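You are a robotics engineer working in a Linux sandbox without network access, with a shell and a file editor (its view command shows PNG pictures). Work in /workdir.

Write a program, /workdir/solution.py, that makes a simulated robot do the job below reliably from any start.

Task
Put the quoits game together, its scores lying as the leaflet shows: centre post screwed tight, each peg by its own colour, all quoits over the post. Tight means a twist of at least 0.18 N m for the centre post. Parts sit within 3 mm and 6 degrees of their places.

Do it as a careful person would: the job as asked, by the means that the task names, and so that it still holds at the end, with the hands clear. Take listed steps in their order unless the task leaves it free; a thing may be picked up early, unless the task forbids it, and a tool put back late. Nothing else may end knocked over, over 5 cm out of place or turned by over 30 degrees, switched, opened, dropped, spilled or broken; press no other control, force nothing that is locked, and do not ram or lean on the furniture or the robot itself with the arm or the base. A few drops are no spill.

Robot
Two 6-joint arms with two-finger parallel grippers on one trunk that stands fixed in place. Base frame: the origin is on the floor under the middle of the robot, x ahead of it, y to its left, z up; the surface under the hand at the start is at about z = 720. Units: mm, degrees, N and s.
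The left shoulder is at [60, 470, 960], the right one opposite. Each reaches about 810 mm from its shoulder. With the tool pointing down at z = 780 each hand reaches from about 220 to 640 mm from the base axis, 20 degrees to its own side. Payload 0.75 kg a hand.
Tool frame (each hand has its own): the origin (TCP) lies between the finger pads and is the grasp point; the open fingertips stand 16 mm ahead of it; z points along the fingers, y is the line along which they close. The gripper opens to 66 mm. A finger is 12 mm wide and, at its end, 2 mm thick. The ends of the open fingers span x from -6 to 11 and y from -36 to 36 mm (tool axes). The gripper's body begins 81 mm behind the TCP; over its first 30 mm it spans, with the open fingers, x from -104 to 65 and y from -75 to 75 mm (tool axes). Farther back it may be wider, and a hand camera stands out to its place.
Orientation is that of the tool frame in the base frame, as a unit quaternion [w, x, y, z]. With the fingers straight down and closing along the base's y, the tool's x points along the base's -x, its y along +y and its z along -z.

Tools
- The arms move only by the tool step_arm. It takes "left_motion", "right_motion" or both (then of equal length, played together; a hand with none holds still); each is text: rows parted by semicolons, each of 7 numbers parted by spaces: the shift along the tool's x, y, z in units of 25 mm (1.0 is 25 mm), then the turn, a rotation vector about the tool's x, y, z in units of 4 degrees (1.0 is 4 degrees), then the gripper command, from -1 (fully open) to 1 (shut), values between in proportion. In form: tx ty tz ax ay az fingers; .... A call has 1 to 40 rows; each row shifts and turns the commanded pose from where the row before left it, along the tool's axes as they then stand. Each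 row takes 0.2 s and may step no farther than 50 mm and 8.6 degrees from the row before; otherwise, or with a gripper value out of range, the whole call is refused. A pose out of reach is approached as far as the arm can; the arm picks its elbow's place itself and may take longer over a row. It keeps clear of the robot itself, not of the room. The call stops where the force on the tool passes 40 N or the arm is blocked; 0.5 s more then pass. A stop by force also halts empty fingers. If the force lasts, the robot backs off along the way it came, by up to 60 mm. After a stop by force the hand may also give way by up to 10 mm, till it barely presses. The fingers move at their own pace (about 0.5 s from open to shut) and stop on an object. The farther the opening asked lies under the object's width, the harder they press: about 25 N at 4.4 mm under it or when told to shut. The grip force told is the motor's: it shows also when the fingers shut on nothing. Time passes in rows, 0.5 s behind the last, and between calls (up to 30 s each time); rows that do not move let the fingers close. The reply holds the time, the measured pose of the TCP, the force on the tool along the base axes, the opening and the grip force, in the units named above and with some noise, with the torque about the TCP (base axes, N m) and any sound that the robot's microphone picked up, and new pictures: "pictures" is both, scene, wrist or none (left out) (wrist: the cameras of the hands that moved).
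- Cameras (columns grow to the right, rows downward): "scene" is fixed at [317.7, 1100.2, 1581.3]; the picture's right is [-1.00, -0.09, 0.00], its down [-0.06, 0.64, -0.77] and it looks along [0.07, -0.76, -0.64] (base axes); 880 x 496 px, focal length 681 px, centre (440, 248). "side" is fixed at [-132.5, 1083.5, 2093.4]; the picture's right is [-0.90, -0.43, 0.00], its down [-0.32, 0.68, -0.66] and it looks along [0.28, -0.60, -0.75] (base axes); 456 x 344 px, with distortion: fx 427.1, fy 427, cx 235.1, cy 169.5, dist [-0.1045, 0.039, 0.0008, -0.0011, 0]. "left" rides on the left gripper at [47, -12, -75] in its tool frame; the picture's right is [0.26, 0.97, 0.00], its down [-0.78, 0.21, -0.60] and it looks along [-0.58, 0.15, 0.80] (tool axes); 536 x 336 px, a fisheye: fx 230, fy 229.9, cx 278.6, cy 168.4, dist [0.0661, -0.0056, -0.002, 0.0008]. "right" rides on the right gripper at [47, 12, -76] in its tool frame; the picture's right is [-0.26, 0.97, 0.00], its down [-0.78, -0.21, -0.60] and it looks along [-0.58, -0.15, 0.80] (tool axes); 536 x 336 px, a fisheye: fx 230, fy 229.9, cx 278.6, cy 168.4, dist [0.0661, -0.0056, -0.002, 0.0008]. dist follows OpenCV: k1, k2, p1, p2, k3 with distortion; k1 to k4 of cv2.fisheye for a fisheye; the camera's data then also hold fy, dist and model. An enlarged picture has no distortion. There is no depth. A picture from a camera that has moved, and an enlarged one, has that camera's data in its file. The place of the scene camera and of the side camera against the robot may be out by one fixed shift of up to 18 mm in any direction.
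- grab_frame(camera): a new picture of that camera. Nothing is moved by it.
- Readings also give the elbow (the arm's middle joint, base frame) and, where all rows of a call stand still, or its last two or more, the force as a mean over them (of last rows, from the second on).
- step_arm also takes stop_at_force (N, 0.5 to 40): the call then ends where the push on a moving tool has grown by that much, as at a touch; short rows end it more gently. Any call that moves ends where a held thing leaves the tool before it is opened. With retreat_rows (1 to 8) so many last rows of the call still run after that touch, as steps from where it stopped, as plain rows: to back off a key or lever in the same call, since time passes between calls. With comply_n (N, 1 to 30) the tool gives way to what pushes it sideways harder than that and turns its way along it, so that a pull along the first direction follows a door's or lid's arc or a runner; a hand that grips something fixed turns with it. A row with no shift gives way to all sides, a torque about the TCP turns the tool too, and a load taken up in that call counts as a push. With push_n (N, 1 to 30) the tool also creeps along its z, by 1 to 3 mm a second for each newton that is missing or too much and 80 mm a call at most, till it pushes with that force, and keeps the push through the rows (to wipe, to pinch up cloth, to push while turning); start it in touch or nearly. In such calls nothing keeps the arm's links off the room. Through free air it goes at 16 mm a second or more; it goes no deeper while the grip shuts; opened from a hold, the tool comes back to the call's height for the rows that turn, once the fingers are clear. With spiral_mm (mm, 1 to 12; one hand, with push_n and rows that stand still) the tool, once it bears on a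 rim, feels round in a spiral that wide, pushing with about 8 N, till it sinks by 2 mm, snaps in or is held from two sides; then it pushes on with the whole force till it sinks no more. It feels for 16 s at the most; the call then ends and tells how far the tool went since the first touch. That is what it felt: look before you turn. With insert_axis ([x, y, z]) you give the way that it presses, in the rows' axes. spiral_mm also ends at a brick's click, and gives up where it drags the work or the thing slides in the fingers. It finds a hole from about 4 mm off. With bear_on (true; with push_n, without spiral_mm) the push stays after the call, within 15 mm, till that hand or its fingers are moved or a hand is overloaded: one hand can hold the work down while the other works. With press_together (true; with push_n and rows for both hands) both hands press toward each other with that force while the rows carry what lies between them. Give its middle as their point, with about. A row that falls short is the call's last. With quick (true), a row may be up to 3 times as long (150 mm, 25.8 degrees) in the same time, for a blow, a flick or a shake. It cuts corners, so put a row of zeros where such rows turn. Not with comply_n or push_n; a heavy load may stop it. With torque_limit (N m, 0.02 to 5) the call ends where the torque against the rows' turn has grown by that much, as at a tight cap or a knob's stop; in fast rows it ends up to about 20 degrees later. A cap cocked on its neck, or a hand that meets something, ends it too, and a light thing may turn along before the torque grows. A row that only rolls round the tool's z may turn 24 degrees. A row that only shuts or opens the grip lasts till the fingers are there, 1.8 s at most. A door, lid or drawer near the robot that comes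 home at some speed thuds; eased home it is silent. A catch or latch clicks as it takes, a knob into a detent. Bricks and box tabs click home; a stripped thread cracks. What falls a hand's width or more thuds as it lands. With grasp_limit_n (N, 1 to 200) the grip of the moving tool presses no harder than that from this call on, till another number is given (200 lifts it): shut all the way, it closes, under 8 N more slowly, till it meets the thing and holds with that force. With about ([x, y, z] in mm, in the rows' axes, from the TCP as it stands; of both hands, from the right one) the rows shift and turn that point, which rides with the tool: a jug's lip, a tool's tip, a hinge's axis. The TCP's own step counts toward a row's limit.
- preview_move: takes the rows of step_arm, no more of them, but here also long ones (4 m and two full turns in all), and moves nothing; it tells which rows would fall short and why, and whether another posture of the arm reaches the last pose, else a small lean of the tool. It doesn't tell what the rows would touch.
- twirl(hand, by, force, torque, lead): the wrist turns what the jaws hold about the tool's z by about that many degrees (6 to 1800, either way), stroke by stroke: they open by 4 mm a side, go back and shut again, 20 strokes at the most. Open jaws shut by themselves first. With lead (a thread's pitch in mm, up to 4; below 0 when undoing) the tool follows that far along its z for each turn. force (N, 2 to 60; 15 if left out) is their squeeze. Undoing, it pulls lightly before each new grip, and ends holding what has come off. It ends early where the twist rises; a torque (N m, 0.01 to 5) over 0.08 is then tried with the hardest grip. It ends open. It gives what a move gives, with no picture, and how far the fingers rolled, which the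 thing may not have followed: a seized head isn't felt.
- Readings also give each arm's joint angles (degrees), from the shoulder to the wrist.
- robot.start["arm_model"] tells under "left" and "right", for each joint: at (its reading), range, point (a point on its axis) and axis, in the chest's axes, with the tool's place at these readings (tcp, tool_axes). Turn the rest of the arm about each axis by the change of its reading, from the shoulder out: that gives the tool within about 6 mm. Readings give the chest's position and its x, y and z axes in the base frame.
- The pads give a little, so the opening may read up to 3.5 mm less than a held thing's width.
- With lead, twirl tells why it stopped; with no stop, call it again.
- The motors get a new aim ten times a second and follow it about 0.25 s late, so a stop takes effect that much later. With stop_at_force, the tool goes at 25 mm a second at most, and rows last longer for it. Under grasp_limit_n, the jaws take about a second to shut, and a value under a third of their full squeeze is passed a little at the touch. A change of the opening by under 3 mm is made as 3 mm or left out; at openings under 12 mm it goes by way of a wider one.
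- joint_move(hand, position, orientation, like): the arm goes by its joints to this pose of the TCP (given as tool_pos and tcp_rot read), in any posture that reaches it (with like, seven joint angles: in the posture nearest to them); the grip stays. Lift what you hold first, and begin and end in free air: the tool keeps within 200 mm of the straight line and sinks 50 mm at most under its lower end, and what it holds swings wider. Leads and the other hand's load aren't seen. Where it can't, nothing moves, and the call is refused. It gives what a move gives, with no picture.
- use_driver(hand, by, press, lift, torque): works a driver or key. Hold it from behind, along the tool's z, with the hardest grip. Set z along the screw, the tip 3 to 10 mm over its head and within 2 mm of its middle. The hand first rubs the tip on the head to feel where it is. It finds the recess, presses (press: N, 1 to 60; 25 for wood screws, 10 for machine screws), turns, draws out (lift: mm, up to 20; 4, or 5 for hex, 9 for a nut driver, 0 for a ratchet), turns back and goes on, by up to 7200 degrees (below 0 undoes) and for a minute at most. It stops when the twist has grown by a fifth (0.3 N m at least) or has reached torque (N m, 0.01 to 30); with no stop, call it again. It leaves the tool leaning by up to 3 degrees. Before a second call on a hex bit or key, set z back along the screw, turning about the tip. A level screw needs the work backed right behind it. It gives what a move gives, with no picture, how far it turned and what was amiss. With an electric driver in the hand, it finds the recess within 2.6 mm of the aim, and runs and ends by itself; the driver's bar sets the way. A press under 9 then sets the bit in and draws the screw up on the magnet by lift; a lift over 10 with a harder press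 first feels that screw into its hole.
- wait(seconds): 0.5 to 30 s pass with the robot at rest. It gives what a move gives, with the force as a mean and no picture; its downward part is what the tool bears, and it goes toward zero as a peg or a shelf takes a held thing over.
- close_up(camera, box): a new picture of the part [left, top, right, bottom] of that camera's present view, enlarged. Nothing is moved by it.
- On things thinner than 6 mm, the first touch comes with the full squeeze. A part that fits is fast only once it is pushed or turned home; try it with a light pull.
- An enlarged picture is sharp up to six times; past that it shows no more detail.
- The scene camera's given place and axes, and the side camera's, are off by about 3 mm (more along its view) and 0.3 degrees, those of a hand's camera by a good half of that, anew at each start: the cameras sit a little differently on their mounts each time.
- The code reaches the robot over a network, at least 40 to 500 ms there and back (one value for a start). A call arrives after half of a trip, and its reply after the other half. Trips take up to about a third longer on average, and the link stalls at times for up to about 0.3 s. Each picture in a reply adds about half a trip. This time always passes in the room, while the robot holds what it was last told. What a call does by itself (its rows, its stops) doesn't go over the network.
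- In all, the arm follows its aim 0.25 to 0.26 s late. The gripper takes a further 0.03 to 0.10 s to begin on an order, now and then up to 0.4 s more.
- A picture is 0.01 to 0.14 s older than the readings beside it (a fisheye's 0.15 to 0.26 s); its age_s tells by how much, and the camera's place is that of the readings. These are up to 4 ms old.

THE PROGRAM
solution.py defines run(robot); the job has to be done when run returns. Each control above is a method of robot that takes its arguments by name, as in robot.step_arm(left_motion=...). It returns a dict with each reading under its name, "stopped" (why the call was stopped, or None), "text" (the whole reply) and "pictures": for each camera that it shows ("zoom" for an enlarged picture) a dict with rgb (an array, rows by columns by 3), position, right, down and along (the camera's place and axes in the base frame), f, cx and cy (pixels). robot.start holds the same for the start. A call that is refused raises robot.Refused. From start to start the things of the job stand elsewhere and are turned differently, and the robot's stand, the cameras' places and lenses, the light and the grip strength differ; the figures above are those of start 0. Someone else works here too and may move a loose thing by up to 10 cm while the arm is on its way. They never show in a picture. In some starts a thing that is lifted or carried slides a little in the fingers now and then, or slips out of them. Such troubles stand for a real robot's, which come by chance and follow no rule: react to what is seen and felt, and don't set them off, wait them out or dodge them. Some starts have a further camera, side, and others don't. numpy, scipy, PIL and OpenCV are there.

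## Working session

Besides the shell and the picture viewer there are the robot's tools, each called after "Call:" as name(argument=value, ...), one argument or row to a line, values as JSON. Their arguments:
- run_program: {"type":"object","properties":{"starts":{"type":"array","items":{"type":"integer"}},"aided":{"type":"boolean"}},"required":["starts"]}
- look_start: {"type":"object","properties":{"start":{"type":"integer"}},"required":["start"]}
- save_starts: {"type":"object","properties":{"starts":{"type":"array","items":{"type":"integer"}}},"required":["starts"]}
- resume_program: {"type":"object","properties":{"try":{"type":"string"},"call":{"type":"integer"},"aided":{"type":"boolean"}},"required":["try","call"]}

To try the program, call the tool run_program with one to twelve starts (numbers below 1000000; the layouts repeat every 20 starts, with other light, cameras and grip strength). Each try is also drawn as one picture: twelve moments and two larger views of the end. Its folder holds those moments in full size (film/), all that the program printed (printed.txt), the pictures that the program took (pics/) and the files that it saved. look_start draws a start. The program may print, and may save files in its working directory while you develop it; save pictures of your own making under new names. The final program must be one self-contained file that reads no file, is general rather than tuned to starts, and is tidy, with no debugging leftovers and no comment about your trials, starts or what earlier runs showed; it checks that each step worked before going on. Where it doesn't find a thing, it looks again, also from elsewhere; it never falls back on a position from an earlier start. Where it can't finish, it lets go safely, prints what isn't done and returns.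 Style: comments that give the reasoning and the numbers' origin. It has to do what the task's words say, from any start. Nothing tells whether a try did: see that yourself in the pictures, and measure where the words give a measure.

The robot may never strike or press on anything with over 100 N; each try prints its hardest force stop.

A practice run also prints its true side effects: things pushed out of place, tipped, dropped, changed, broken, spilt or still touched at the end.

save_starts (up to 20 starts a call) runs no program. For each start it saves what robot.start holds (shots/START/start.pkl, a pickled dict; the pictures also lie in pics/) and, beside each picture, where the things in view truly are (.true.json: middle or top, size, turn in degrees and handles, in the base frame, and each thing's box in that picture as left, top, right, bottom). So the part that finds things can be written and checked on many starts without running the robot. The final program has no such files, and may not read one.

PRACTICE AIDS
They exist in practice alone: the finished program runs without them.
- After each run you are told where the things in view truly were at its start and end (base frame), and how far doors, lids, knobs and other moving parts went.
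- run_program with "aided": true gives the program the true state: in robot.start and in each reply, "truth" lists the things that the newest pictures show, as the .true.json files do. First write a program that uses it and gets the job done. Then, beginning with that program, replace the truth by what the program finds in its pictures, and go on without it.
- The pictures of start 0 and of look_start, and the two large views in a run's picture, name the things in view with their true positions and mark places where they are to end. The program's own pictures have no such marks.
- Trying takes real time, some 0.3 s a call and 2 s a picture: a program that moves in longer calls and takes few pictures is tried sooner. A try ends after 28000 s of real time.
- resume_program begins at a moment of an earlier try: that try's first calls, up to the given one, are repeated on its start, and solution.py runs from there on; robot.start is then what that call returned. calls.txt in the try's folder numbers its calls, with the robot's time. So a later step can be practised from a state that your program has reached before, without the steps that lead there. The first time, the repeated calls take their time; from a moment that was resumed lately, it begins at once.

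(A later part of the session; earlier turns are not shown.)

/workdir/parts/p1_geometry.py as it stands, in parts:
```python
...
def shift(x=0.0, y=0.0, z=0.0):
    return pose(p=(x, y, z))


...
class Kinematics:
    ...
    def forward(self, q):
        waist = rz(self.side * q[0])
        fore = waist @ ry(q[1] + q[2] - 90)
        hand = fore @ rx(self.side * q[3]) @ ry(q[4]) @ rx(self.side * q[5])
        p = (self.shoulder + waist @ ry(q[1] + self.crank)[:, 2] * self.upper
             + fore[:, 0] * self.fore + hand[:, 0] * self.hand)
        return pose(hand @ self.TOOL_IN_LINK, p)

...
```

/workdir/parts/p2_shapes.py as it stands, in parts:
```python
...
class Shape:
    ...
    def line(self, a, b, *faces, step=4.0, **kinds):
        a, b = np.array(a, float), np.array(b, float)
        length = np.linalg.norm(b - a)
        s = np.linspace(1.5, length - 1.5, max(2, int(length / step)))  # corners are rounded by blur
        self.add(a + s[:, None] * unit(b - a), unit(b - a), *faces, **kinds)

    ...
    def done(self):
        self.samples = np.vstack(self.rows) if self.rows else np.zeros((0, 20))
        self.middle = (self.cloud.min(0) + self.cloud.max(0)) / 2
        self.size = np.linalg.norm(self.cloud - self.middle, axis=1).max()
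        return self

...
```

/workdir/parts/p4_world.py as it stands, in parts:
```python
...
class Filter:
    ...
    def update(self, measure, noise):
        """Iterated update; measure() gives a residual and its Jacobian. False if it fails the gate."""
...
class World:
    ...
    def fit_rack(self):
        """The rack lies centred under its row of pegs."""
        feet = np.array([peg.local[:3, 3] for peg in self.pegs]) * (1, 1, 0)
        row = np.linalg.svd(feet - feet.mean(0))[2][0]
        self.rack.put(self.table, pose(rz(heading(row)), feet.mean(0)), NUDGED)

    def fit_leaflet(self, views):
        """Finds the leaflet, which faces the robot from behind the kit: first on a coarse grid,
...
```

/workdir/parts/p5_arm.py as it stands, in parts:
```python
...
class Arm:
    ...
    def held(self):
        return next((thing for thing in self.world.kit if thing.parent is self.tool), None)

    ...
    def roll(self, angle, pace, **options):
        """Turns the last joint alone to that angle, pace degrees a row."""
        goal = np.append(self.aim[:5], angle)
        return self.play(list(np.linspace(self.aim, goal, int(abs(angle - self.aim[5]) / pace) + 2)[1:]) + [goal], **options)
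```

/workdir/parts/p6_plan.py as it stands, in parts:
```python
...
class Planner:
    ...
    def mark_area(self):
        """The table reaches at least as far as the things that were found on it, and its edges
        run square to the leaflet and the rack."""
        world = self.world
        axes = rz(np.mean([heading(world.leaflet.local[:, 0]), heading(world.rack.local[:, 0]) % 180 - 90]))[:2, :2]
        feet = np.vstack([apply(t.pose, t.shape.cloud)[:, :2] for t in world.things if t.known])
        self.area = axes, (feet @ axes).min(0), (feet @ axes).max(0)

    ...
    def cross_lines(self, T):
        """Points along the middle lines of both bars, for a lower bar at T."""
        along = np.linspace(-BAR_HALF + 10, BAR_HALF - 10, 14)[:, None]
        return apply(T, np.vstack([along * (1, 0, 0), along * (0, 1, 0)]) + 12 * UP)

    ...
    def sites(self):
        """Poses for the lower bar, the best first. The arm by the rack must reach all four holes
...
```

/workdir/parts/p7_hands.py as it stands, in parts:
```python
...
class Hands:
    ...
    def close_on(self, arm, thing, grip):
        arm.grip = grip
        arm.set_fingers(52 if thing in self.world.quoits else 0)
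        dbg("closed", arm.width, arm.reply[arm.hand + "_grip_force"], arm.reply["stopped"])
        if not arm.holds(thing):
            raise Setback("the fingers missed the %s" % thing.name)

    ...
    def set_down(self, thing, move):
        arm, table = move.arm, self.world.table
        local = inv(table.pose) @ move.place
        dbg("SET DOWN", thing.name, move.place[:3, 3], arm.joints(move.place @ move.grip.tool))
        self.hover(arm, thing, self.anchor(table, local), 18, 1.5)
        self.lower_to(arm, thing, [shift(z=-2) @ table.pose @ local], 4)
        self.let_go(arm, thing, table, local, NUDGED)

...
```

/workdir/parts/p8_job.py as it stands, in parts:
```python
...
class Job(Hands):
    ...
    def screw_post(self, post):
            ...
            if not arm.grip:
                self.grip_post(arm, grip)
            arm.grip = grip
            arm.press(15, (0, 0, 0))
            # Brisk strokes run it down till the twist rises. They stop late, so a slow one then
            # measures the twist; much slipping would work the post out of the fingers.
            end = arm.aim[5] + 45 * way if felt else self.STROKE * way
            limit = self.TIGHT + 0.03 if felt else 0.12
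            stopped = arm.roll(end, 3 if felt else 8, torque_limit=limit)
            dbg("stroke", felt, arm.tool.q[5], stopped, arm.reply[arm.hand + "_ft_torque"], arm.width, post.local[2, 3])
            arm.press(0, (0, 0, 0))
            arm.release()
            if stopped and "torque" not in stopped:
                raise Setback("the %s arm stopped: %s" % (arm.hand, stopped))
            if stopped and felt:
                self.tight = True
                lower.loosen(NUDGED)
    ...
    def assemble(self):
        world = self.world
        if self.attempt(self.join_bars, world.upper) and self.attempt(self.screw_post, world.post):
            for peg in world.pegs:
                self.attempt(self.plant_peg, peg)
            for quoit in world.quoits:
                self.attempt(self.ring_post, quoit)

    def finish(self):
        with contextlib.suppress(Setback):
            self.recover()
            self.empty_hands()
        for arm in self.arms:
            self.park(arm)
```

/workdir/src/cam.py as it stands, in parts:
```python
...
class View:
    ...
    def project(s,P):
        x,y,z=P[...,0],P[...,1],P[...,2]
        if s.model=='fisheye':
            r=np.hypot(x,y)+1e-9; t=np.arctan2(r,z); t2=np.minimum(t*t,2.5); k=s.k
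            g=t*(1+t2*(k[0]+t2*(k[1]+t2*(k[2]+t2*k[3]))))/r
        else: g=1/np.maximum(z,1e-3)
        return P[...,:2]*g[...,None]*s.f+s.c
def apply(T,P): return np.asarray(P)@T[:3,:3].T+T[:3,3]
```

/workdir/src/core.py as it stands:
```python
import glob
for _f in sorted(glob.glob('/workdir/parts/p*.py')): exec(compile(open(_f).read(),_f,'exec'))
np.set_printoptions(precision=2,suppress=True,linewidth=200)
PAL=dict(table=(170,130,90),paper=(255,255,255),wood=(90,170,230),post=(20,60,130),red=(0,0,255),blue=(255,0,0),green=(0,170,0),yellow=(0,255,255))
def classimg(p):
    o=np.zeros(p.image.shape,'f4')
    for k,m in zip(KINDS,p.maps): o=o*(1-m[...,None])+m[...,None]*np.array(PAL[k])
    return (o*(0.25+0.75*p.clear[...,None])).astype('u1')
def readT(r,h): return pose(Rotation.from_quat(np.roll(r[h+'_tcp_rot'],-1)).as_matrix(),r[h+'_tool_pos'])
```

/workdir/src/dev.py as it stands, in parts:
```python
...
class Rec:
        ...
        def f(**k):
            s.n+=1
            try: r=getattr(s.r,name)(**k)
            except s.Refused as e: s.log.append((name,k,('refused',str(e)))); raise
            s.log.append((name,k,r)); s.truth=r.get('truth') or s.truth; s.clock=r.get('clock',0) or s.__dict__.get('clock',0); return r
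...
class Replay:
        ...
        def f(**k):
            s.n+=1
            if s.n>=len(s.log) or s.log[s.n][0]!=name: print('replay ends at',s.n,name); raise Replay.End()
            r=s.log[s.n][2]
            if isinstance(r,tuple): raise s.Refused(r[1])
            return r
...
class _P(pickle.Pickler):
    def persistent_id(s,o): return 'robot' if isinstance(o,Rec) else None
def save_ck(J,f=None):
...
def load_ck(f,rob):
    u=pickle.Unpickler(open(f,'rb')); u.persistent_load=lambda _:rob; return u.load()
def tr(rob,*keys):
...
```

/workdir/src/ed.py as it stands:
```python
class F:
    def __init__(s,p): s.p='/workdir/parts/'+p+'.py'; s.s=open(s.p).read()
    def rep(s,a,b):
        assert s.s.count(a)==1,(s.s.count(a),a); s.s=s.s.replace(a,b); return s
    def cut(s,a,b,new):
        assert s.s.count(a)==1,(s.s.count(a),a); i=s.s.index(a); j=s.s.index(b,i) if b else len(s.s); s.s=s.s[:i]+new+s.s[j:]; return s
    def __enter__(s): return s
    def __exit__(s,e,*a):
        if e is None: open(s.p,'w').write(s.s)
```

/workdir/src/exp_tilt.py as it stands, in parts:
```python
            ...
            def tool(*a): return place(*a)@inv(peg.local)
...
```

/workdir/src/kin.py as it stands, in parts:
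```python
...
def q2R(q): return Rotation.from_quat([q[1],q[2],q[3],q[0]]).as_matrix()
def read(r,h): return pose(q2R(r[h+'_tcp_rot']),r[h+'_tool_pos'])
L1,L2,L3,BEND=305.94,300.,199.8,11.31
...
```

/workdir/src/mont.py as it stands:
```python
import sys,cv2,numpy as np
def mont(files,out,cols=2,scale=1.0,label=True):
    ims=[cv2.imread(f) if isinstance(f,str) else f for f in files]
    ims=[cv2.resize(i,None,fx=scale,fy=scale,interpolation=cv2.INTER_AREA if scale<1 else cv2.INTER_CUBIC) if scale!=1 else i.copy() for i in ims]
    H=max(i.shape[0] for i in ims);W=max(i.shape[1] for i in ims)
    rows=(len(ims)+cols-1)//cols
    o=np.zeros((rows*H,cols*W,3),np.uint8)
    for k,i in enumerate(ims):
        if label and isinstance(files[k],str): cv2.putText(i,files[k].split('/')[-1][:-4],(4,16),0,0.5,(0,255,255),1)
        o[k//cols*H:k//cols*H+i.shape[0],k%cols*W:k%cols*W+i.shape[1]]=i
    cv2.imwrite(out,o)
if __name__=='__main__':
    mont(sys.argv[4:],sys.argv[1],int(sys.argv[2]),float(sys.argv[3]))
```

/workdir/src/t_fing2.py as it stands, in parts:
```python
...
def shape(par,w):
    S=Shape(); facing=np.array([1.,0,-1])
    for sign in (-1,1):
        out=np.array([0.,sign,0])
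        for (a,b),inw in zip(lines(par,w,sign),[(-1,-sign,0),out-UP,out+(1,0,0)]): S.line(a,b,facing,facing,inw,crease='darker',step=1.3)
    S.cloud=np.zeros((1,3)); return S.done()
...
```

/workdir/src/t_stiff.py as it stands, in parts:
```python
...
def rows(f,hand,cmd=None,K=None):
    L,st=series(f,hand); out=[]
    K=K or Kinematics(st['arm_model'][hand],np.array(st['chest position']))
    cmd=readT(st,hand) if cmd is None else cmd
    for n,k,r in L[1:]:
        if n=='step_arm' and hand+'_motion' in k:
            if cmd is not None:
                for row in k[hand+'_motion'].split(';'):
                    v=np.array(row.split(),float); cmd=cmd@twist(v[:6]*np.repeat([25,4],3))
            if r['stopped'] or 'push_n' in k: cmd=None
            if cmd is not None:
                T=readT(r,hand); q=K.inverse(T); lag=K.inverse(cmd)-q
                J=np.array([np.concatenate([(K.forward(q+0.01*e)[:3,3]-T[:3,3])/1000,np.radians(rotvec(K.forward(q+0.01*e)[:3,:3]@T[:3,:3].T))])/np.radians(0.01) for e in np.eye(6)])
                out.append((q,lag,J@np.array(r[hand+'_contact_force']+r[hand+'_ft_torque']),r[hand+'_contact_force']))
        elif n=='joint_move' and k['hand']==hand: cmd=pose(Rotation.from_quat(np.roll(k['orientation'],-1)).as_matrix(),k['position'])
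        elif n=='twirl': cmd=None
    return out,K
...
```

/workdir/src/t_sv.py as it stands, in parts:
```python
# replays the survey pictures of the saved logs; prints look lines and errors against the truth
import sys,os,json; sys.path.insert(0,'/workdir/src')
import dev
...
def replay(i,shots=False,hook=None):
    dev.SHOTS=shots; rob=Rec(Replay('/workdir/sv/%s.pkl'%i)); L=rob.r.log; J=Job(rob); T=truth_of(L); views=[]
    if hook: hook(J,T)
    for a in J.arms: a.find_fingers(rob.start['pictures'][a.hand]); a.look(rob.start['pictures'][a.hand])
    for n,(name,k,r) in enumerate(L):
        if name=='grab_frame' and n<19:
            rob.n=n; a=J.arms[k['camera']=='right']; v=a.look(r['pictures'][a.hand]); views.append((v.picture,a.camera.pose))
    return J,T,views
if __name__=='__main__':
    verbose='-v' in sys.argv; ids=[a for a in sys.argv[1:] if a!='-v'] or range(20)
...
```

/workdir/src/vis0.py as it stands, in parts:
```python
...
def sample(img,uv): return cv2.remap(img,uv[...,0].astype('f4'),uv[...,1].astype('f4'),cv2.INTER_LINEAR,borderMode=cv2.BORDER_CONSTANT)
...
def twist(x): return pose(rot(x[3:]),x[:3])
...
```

View /workdir/v/a.png

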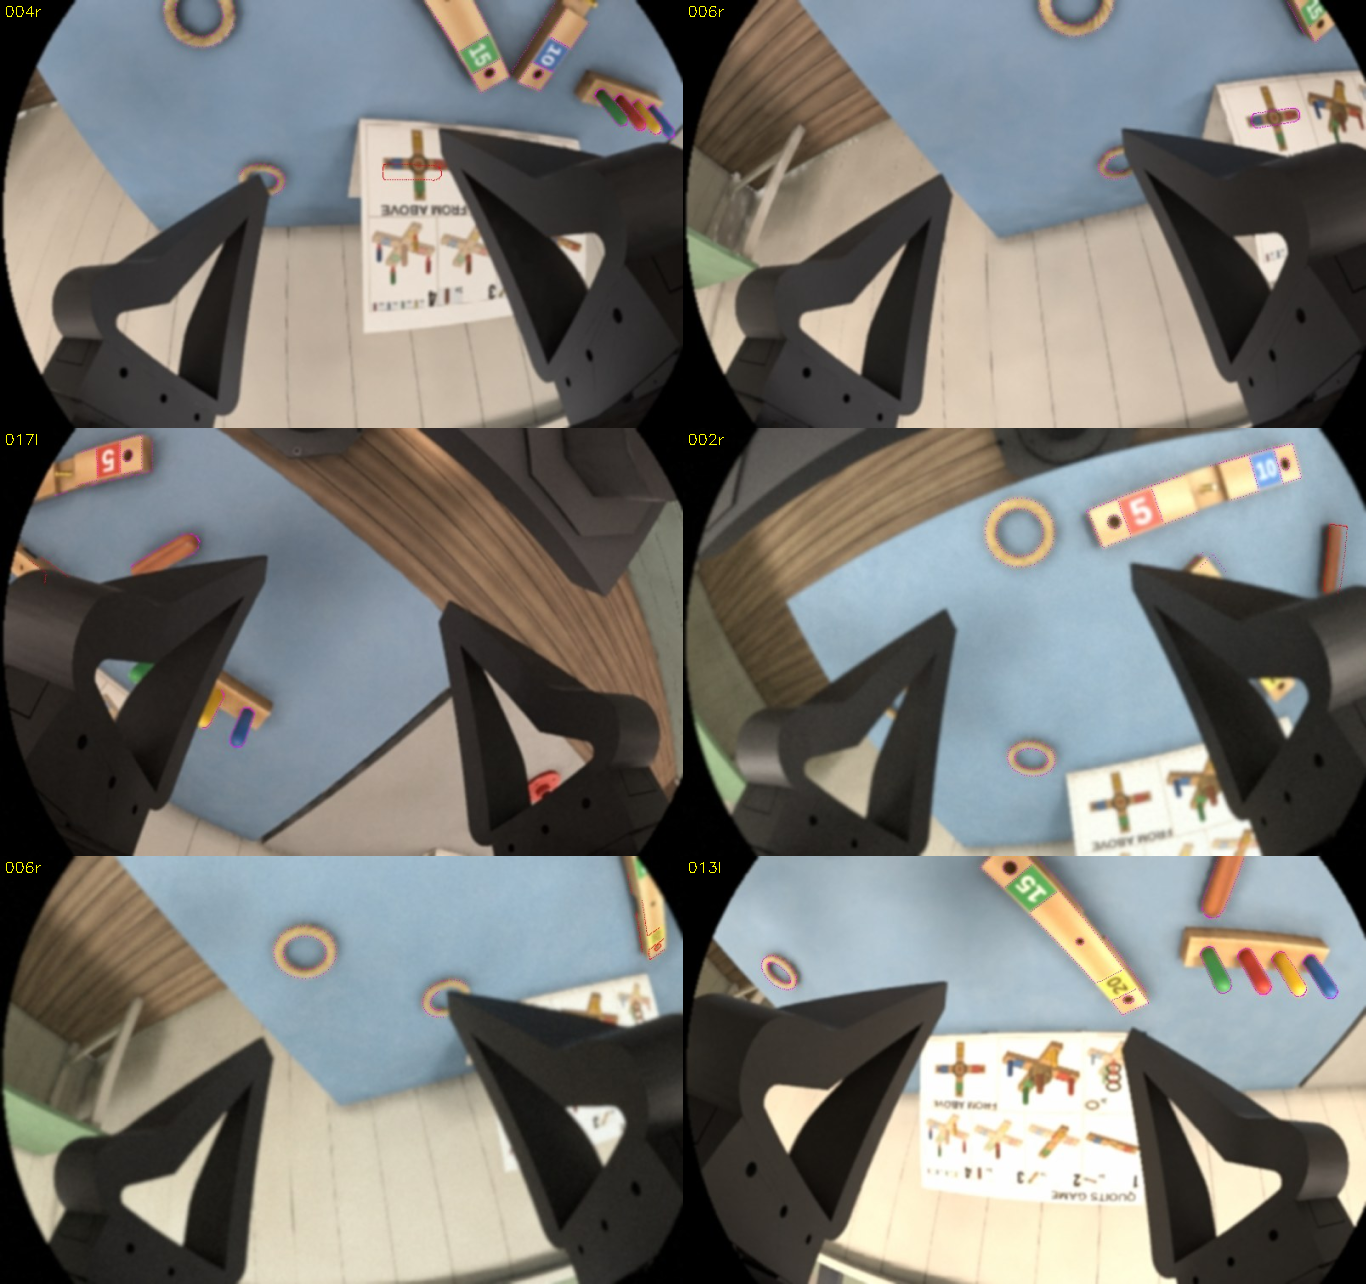

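```bash
cd /workdir; cat > /tmp/e.py <<'EOF'
import sys; sys.path.insert(0,'/workdir/src')
from ed import F
with F('p4_world') as f:
    f.rep('''                tries, gap = [], np.clip''','''                around = spot + [rz(angle)[:, 0] * 65 for angle in range(0, 360, 15)]
                table, paper = (sample(picture.maps[KINDS.index(k)], picture.project(apply(inv(eye), around))).sum()
                                for k in ("table", "paper"))
                if paper > 2 * table:  # a drawing on the leaflet
                    continue
                tries, gap = [], np.clip''')
with F('p2_shapes') as f:
    f.rep("shape.box((-24, 22), sign","shape.box((-24, 25), sign")
EOF
python3 /tmp/e.py
python3 - <<'EOF'
s=open('/workdir/src/dev.py').read()
s=s.replace("def persistent_id(s,o): return 'robot' if isinstance(o,Rec) else None","def persistent_id(s,o): return 'robot' if isinstance(o,Rec) else 'view' if isinstance(o,View) else None")
s=s.replace("u.persistent_load=lambda _:rob;","u.persistent_load=lambda k:rob if k=='robot' else None;")
open('/workdir/src/dev.py','w').write(s)
EOF
cat > src/t_plan.py <<'EOF'
# dry run of the whole job on surveyed layouts, with a perfect robot and no pictures
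import sys; sys.path.insert(0,'/workdir/src')
from t_sv import *
import traceback
class Fake:
    class Refused(Exception): pass
    def __init__(s,J): s.J=J; s.T={a.hand:a.kinematics.forward(a.tool.q) for a in J.arms}; s.n=0; s.rows=0; s.strokes=0; s.truth=None
    def step_arm(s,**k):
        s.n+=1; r={'stopped':None}
        for a in s.J.arms:
            h=a.hand
            if h+'_motion' in k:
                for row in k[h+'_motion'].split(';'):
                    v=np.array(row.split(),float); s.rows+=1
                    if np.linalg.norm(v[:3])>2 or (np.linalg.norm(v[3:6])>2.15 and (abs(v[:5]).max()>1e-4 or abs(v[5])>6)): raise s.Refused(row)
                    s.T[h]=s.T[h]@twist(v[:6]*np.repeat([25,4],3))
            T=s.T[h]; r.update({h+'_tool_pos':T[:3,3],h+'_tcp_rot':np.roll(Rotation.from_matrix(T[:3,:3]).as_quat(),1),h+'_width':a.held.shape.girth if a.held else a.opening,h+'_grip_force':0,h+'_contact_force':0,h+'_ft_torque':[0,0,0]})
        if 'torque_limit' in k:
            s.strokes+=1
            if s.strokes>4: r['stopped']='torque'; p=s.J.world.post; p.put(p.parent,shift(z=24),(0,)*6)
        return r
def setup(i):
    core.dbg=dev.dbg=lambda *a:0
    Arm.look=dev.look; J,T,views=replay(i); W=J.world; W.fit_leaflet(views); W.fit_rack(); J.planner.mark_area()
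    for t in W.kit: t.misses=0
    J.racked={p:inv(W.rack.pose)@p.pose for p in W.pegs}
    rob=Fake(J); Arm.look=lambda s,d=None: setattr(rob,'n',rob.n+1); Arm.holds=lambda s,t:True; Arm.FRICTION=np.zeros(6); Arm.press=lambda *a:0; Arm.error=dev._err
    for a in J.arms: a.robot=rob; a.command=rob.T[a.hand]
    J.robot=rob
    return J,rob
if __name__=='__main__':
  for i in sys.argv[1:]:
    J,rob=setup(i); out=[]
    def d(*a):
        if a[0]=='TAKE': out.append('%s/%s%.0f'%(a[1][:3] if a[1][0]!='q' else 'q',a[2][0],a[3]))
        elif a[0]=='SET DOWN': out.append('>%d,%d'%tuple(a[2][:2]))
        elif a[0]=='site': out.append('site(%.1f %d %d,%d)'%(a[1],a[2],*a[3][:2]))
        elif a[0]=='SETBACK' and out[-1]!='!!'+str(a[1]): out.append('!!'+str(a[1]))
    core.dbg=d; core.print=lambda *a:0; t0=time.time()
    try: J.assemble(); J.finish()
    except Exception: traceback.print_exc()
    print(i,'%.0fs %d calls %d rows'%(time.time()-t0,rob.n,rob.rows),' '.join(out),'UNDONE' if not all(J.done(t) for t in J.world.kit[1:]) else 'ok',flush=True)
EOF
export OMP_NUM_THREADS=1 OPENBLAS_NUM_THREADS=1; (timeout 560 python3 src/t_plan.py $(seq 0 9) >/tmp/o1 2>&1 & timeout 560 python3 src/t_plan.py $(seq 10 19) > /tmp/o2 2>&1; wait); cat /tmp/o1 /tmp/o2 | cut -c1-500
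```

```text
0 29s 383 calls 2199 rows site(8.0 1 399,200) low/l1 >399,200 site(5.0 0 399,200) upp/r1 >389,0 upp/l3 cen/l1 >329,420 cen/l0 red/l0 blu/l0 gre/l0 yel/l0 q/r0 >330,-30 q/l0 q/r0 >390,-30 q/l1 q/r0 >420,-30 q/l1 ok
1 26s 405 calls 2294 rows site(10.2 1 399,180) cen/l1 >274,314 low/l1 >399,180 site(5.2 0 399,180) upp/r10 >359,-29 upp/l2 cen/l3 >300,299 cen/l0 red/l0 blu/l0 gre/l0 yel/l0 q/r0 >359,-29 q/l1 q/r4 >359,-29 q/l1 q/r0 >329,-59 q/l1 ok
2 28s 359 calls 2074 rows site(9.1 1 379,180) low/l1 >379,180 site(6.1 0 379,180) upp/l7 cen/l1 >359,270 cen/l0 red/l0 blu/l0 gre/l0 yel/l0 q/r0 >389,-29 q/l1 q/r0 >329,-29 q/l0 q/r1 >449,0 q/l1 ok
3 28s 407 calls 2369 rows site(10.0 1 399,199) cen/l0 >300,111 low/l7 >399,199 site(5.0 0 399,199) upp/r1 >419,0 upp/l4 cen/r0 >299,0 cen/l0 red/l0 blu/l0 gre/l0 yel/l0 q/r0 >390,-29 q/l1 q/r0 >330,-29 q/l0 q/r4 >480,-29 q/l4 ok
4 40s 380 calls 2148 rows site(11.0 1 360,219) cen/l1 >494,475 low/l1 >360,219 site(6.0 0 360,219) upp/r0 >299,30 upp/l3 cen/l0 >454,465 cen/l0 >450,479 cen/l0 red/l0 blu/l0 gre/l0 yel/l0 q/r0 >329,0 q/l0 q/r4 >269,-29 q/l0 !!no arm can move the quoit 3 UNDONE
5 14s 23 calls 121 rows site(10.2 1 379,179) low/l1 >379,179 site(7.2 0 379,179) !!no arm can move the upper bar site(7.2 0 379,179) !!no arm can move the upper bar site(7.2 0 379,179) !!no arm can move the upper bar site(7.2 0 379,179) !!no arm can move the upper bar site(7.2 0 379,179) !!no arm can move the upper bar site(7.2 0 379,179) !!no arm can move the upper bar UNDONE
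6 13s 289 calls 1712 rows site(12.6 1 379,100) low/l1 >379,100 site(9.6 0 379,100) upp/r0 >299,-89 upp/l4 cen/l0 >389,330 cen/l0 red/l0 blu/l0 gre/l0 yel/l0 q/r4 q/r4 !!no arm can move the quoit 3 UNDONE
7 14s 71 calls 388 rows site(13.5 1 359,99) upp/r0 >389,-120 low/l1 >359,99 site(8.5 0 359,99) upp/r3 !!no arm can move the centre post UNDONE
8 27s 381 calls 2131 rows site(10.0 1 399,199) cen/l0 >300,8 low/l1 >399,199 site(5.0 0 399,199) upp/l5 cen/l0 >299,29 cen/l0 red/l0 blu/l0 gre/l0 yel/l0 q/r0 >330,-29 q/l0 q/r0 >300,-29 q/l0 q/r0 >420,-29 q/l1 ok
Traceback (most recent call last):
  File "/workdir/parts/p8_job.py", line 184, in attempt
    step(part)
    ~~~~^^^^^^
  File "/workdir/parts/p8_job.py", line 45, in join_bars
    self.prepare_site()
    ~~~~~~~~~~~~~~~~~^^
  File "/workdir/parts/p8_job.py", line 33, in prepare_site
    raise Setback("there is no room for the cross")
core.Setback: there is no room for the cross

During handling of the above exception, another exception occurred:

Traceback (most recent call last):
  File "/workdir/src/t_plan.py", line 40, in <module>
    try: J.assemble(); J.finish()
         ~~~~~~~~~~^^
  File "/workdir/parts/p8_job.py", line 193, in assemble
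    if self.attempt(self.join_bars, world.upper) and self.attempt(self.screw_post, world.post):
       ~~~~~~~~~~~~^^^^^^^^^^^^^^^^^^^^^^^^^^^^^
  File "/workdir/parts/p8_job.py", line 187, in attempt
    dbg("SETBACK", why)
    ~~~^^^^^^^^^^^^^^^^
  File "/workdir/src/t_plan.py", line 38, in d
    elif a[0]=='SETBACK' and out[-1]!='!!'+str(a[1]): out.append('!!'+str(a[1]))
                             ~~~^^^^
IndexError: list index out of range
9 0s 0 calls 0 rows  UNDONE
10 10s 68 calls 367 rows site(19.2 1 439,119) cen/l0 >375,355 upp/r7 >569,-30 low/l1 >439,119 site(12.2 0 439,119) !!no arm can move the upper bar site(12.2 0 439,119) !!no arm can move the upper bar site(12.2 0 439,119) !!no arm can move the upper bar site(12.2 0 439,119) !!no arm can move the upper bar site(12.2 0 439,119) !!no arm can move the upper bar site(12.2 0 439,119) !!no arm can move the upper bar UNDONE
11 19s 2 calls 28 rows site(12.0 1 379,300) !!no arm can move the centre post site(12.0 1 379,300) !!no arm can move the centre post site(12.0 1 379,300) !!no arm can move the centre post site(12.0 1 379,300) !!no arm can move the centre post site(12.0 1 379,300) !!no arm can move the centre post site(12.0 1 379,300) !!no arm can move the centre post UNDONE
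12 30s 405 calls 2341 rows site(8.3 1 399,179) low/l1 >399,179 site(5.3 0 399,179) upp/r0 >329,-60 upp/l2 cen/l0 >329,308 cen/l0 >329,299 cen/l0 red/l0 blu/l0 gre/l0 yel/l0 q/r0 >359,-60 q/l1 q/r0 >359,-60 q/l1 q/r4 >449,-60 q/l4 ok
13 33s 359 calls 2032 rows site(8.4 1 400,199) low/l1 >400,199 site(5.4 0 400,199) upp/l7 cen/l0 >300,389 cen/l0 red/l0 blu/l0 gre/l0 yel/l0 q/r0 >329,0 q/l0 q/r1 >389,30 q/l0 q/r0 >359,-29 q/l1 ok
14 6s 290 calls 1744 rows site(12.3 1 339,99) low/l1 >339,99 site(9.3 0 339,99) upp/r3 cen/l0 >269,449 cen/l0 red/l0 blu/l0 gre/l0 yel/l0 q/r4 q/r1 q/r4 ok
15 34s 408 calls 2411 rows site(12.6 1 359,260) low/r7 >449,0 low/l2 >359,260 site(9.6 0 359,260) upp/r0 >419,-59 upp/l3 cen/l1 >359,30 cen/l0 red/l0 blu/l0 gre/l0 yel/l0 q/r0 >329,0 q/l0 q/r0 >389,-29 q/l1 q/r0 >329,-29 q/l0 ok
16 24s 450 calls 2618 rows site(12.3 1 399,180) cen/l0 >345,385 upp/l7 >509,0 upp/r10 >539,60 low/l1 >399,180 site(5.3 0 399,180) upp/r10 >389,-29 upp/l3 cen/l0 >360,368 cen/l0 >330,359 cen/l0 red/l0 blu/l0 gre/l0 yel/l0 q/l4 q/r4 >420,-60 q/l4 q/r0 >360,-60 q/l1 ok
17 6s 288 calls 1681 rows site(9.9 0 358,94) upp/l4 cen/l1 >329,338 cen/l0 >329,390 cen/l0 red/l0 blu/l0 gre/l0 yel/l0 q/r4 q/r4 q/r1 ok
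18 10s 23 calls 145 rows site(9.5 1 419,180) low/l1 >419,180 site(6.5 0 419,180) !!no arm can move the upper bar site(6.5 0 419,180) !!no arm can move the upper bar site(6.5 0 419,180) !!no arm can move the upper bar site(6.5 0 419,180) !!no arm can move the upper bar site(6.5 0 419,180) !!no arm can move the upper bar site(6.5 0 419,180) !!no arm can move the upper bar UNDONE
19 9s 45 calls 217 rows site(11.9 1 359,159) cen/l0 >404,274 low/l1 >359,159 site(6.9 0 359,159) !!no arm can move the upper bar site(6.9 0 359,159) !!no arm can move the upper bar site(6.9 0 359,159) !!no arm can move the upper bar site(6.9 0 359,159) !!no arm can move the upper bar site(6.9 0 359,159) !!no arm can move the upper bar site(6.9 0 359,159) !!no arm can move the upper bar UNDONE
```

```bash
cd /workdir; cat > src/t_map.py <<'EOF'
import sys; sys.path.insert(0,'/workdir/src')
from t_plan import *
import mont
def draw(J,title,S=0.4):
    W=J.world; im=np.full((int(800*S),int(1200*S),3),255,'u1')
    px=lambda p: np.round(np.column_stack([(650-np.atleast_2d(p)[:,1])*S,(900-np.atleast_2d(p)[:,0])*S])).astype(np.int32)
    for a in J.arms:
        k=a.kinematics
        for r,c in ((k.stretch-8,(200,200,200)),(k.stretch-8+k.hand/2,(230,230,230))): cv2.circle(im,tuple(px(k.shoulder)[0]),int(r*S),c,1)
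    cv2.line(im,tuple(px([184,650])[0]),tuple(px([184,-550])[0]),(0,0,0),1)
    ax,lo,hi=J.planner.area; cv2.polylines(im,[px(np.array([lo,(lo[0],hi[1]),hi,(hi[0],lo[1])])@ax.T)],True,(255,150,0),1)
    col={'red':(0,0,255),'blu':(255,0,0),'gre':(0,160,0),'yel':(0,210,210),'cen':(20,60,140),'lea':(220,220,220),'upp':(60,140,200)}
    for t in W.things[::-1]:
        if t.known: cv2.fillConvexPoly(im,cv2.convexHull(px(apply(t.pose,t.shape.cloud))),col.get(t.name[:3],(120,180,230)))
    if J.planner.site is not None:
        for p in px(J.planner.cross_lines(J.planner.site)): cv2.circle(im,tuple(p),2,(255,0,255),-1)
    cv2.putText(im,title,(4,18),0,.6,(0,0,0),2); cv2.rectangle(im,(0,0),im.shape[1::-1],(0,0,0),1)
    return im
if __name__=='__main__':
    ims=[]
    for i in sys.argv[1:]:
        J,rob=setup(i); s=J.planner.sites(); J.planner.site=s[0][2] if s else None; ims.append(draw(J,i))
    k=J.arms[0].kinematics; print(k.shoulder,k.upper,k.fore,k.hand,k.stretch)
    mont.mont(ims,'/workdir/v/a.png',3,1)
EOF
python3 src/t_map.py 4 5 6 7 9 10 11 18 19 15 16 14
```

```text
[ 60.1 470.  960.1] 305.82356024348417 299.9889831310477 199.75299747438083 605.8125433745319
```

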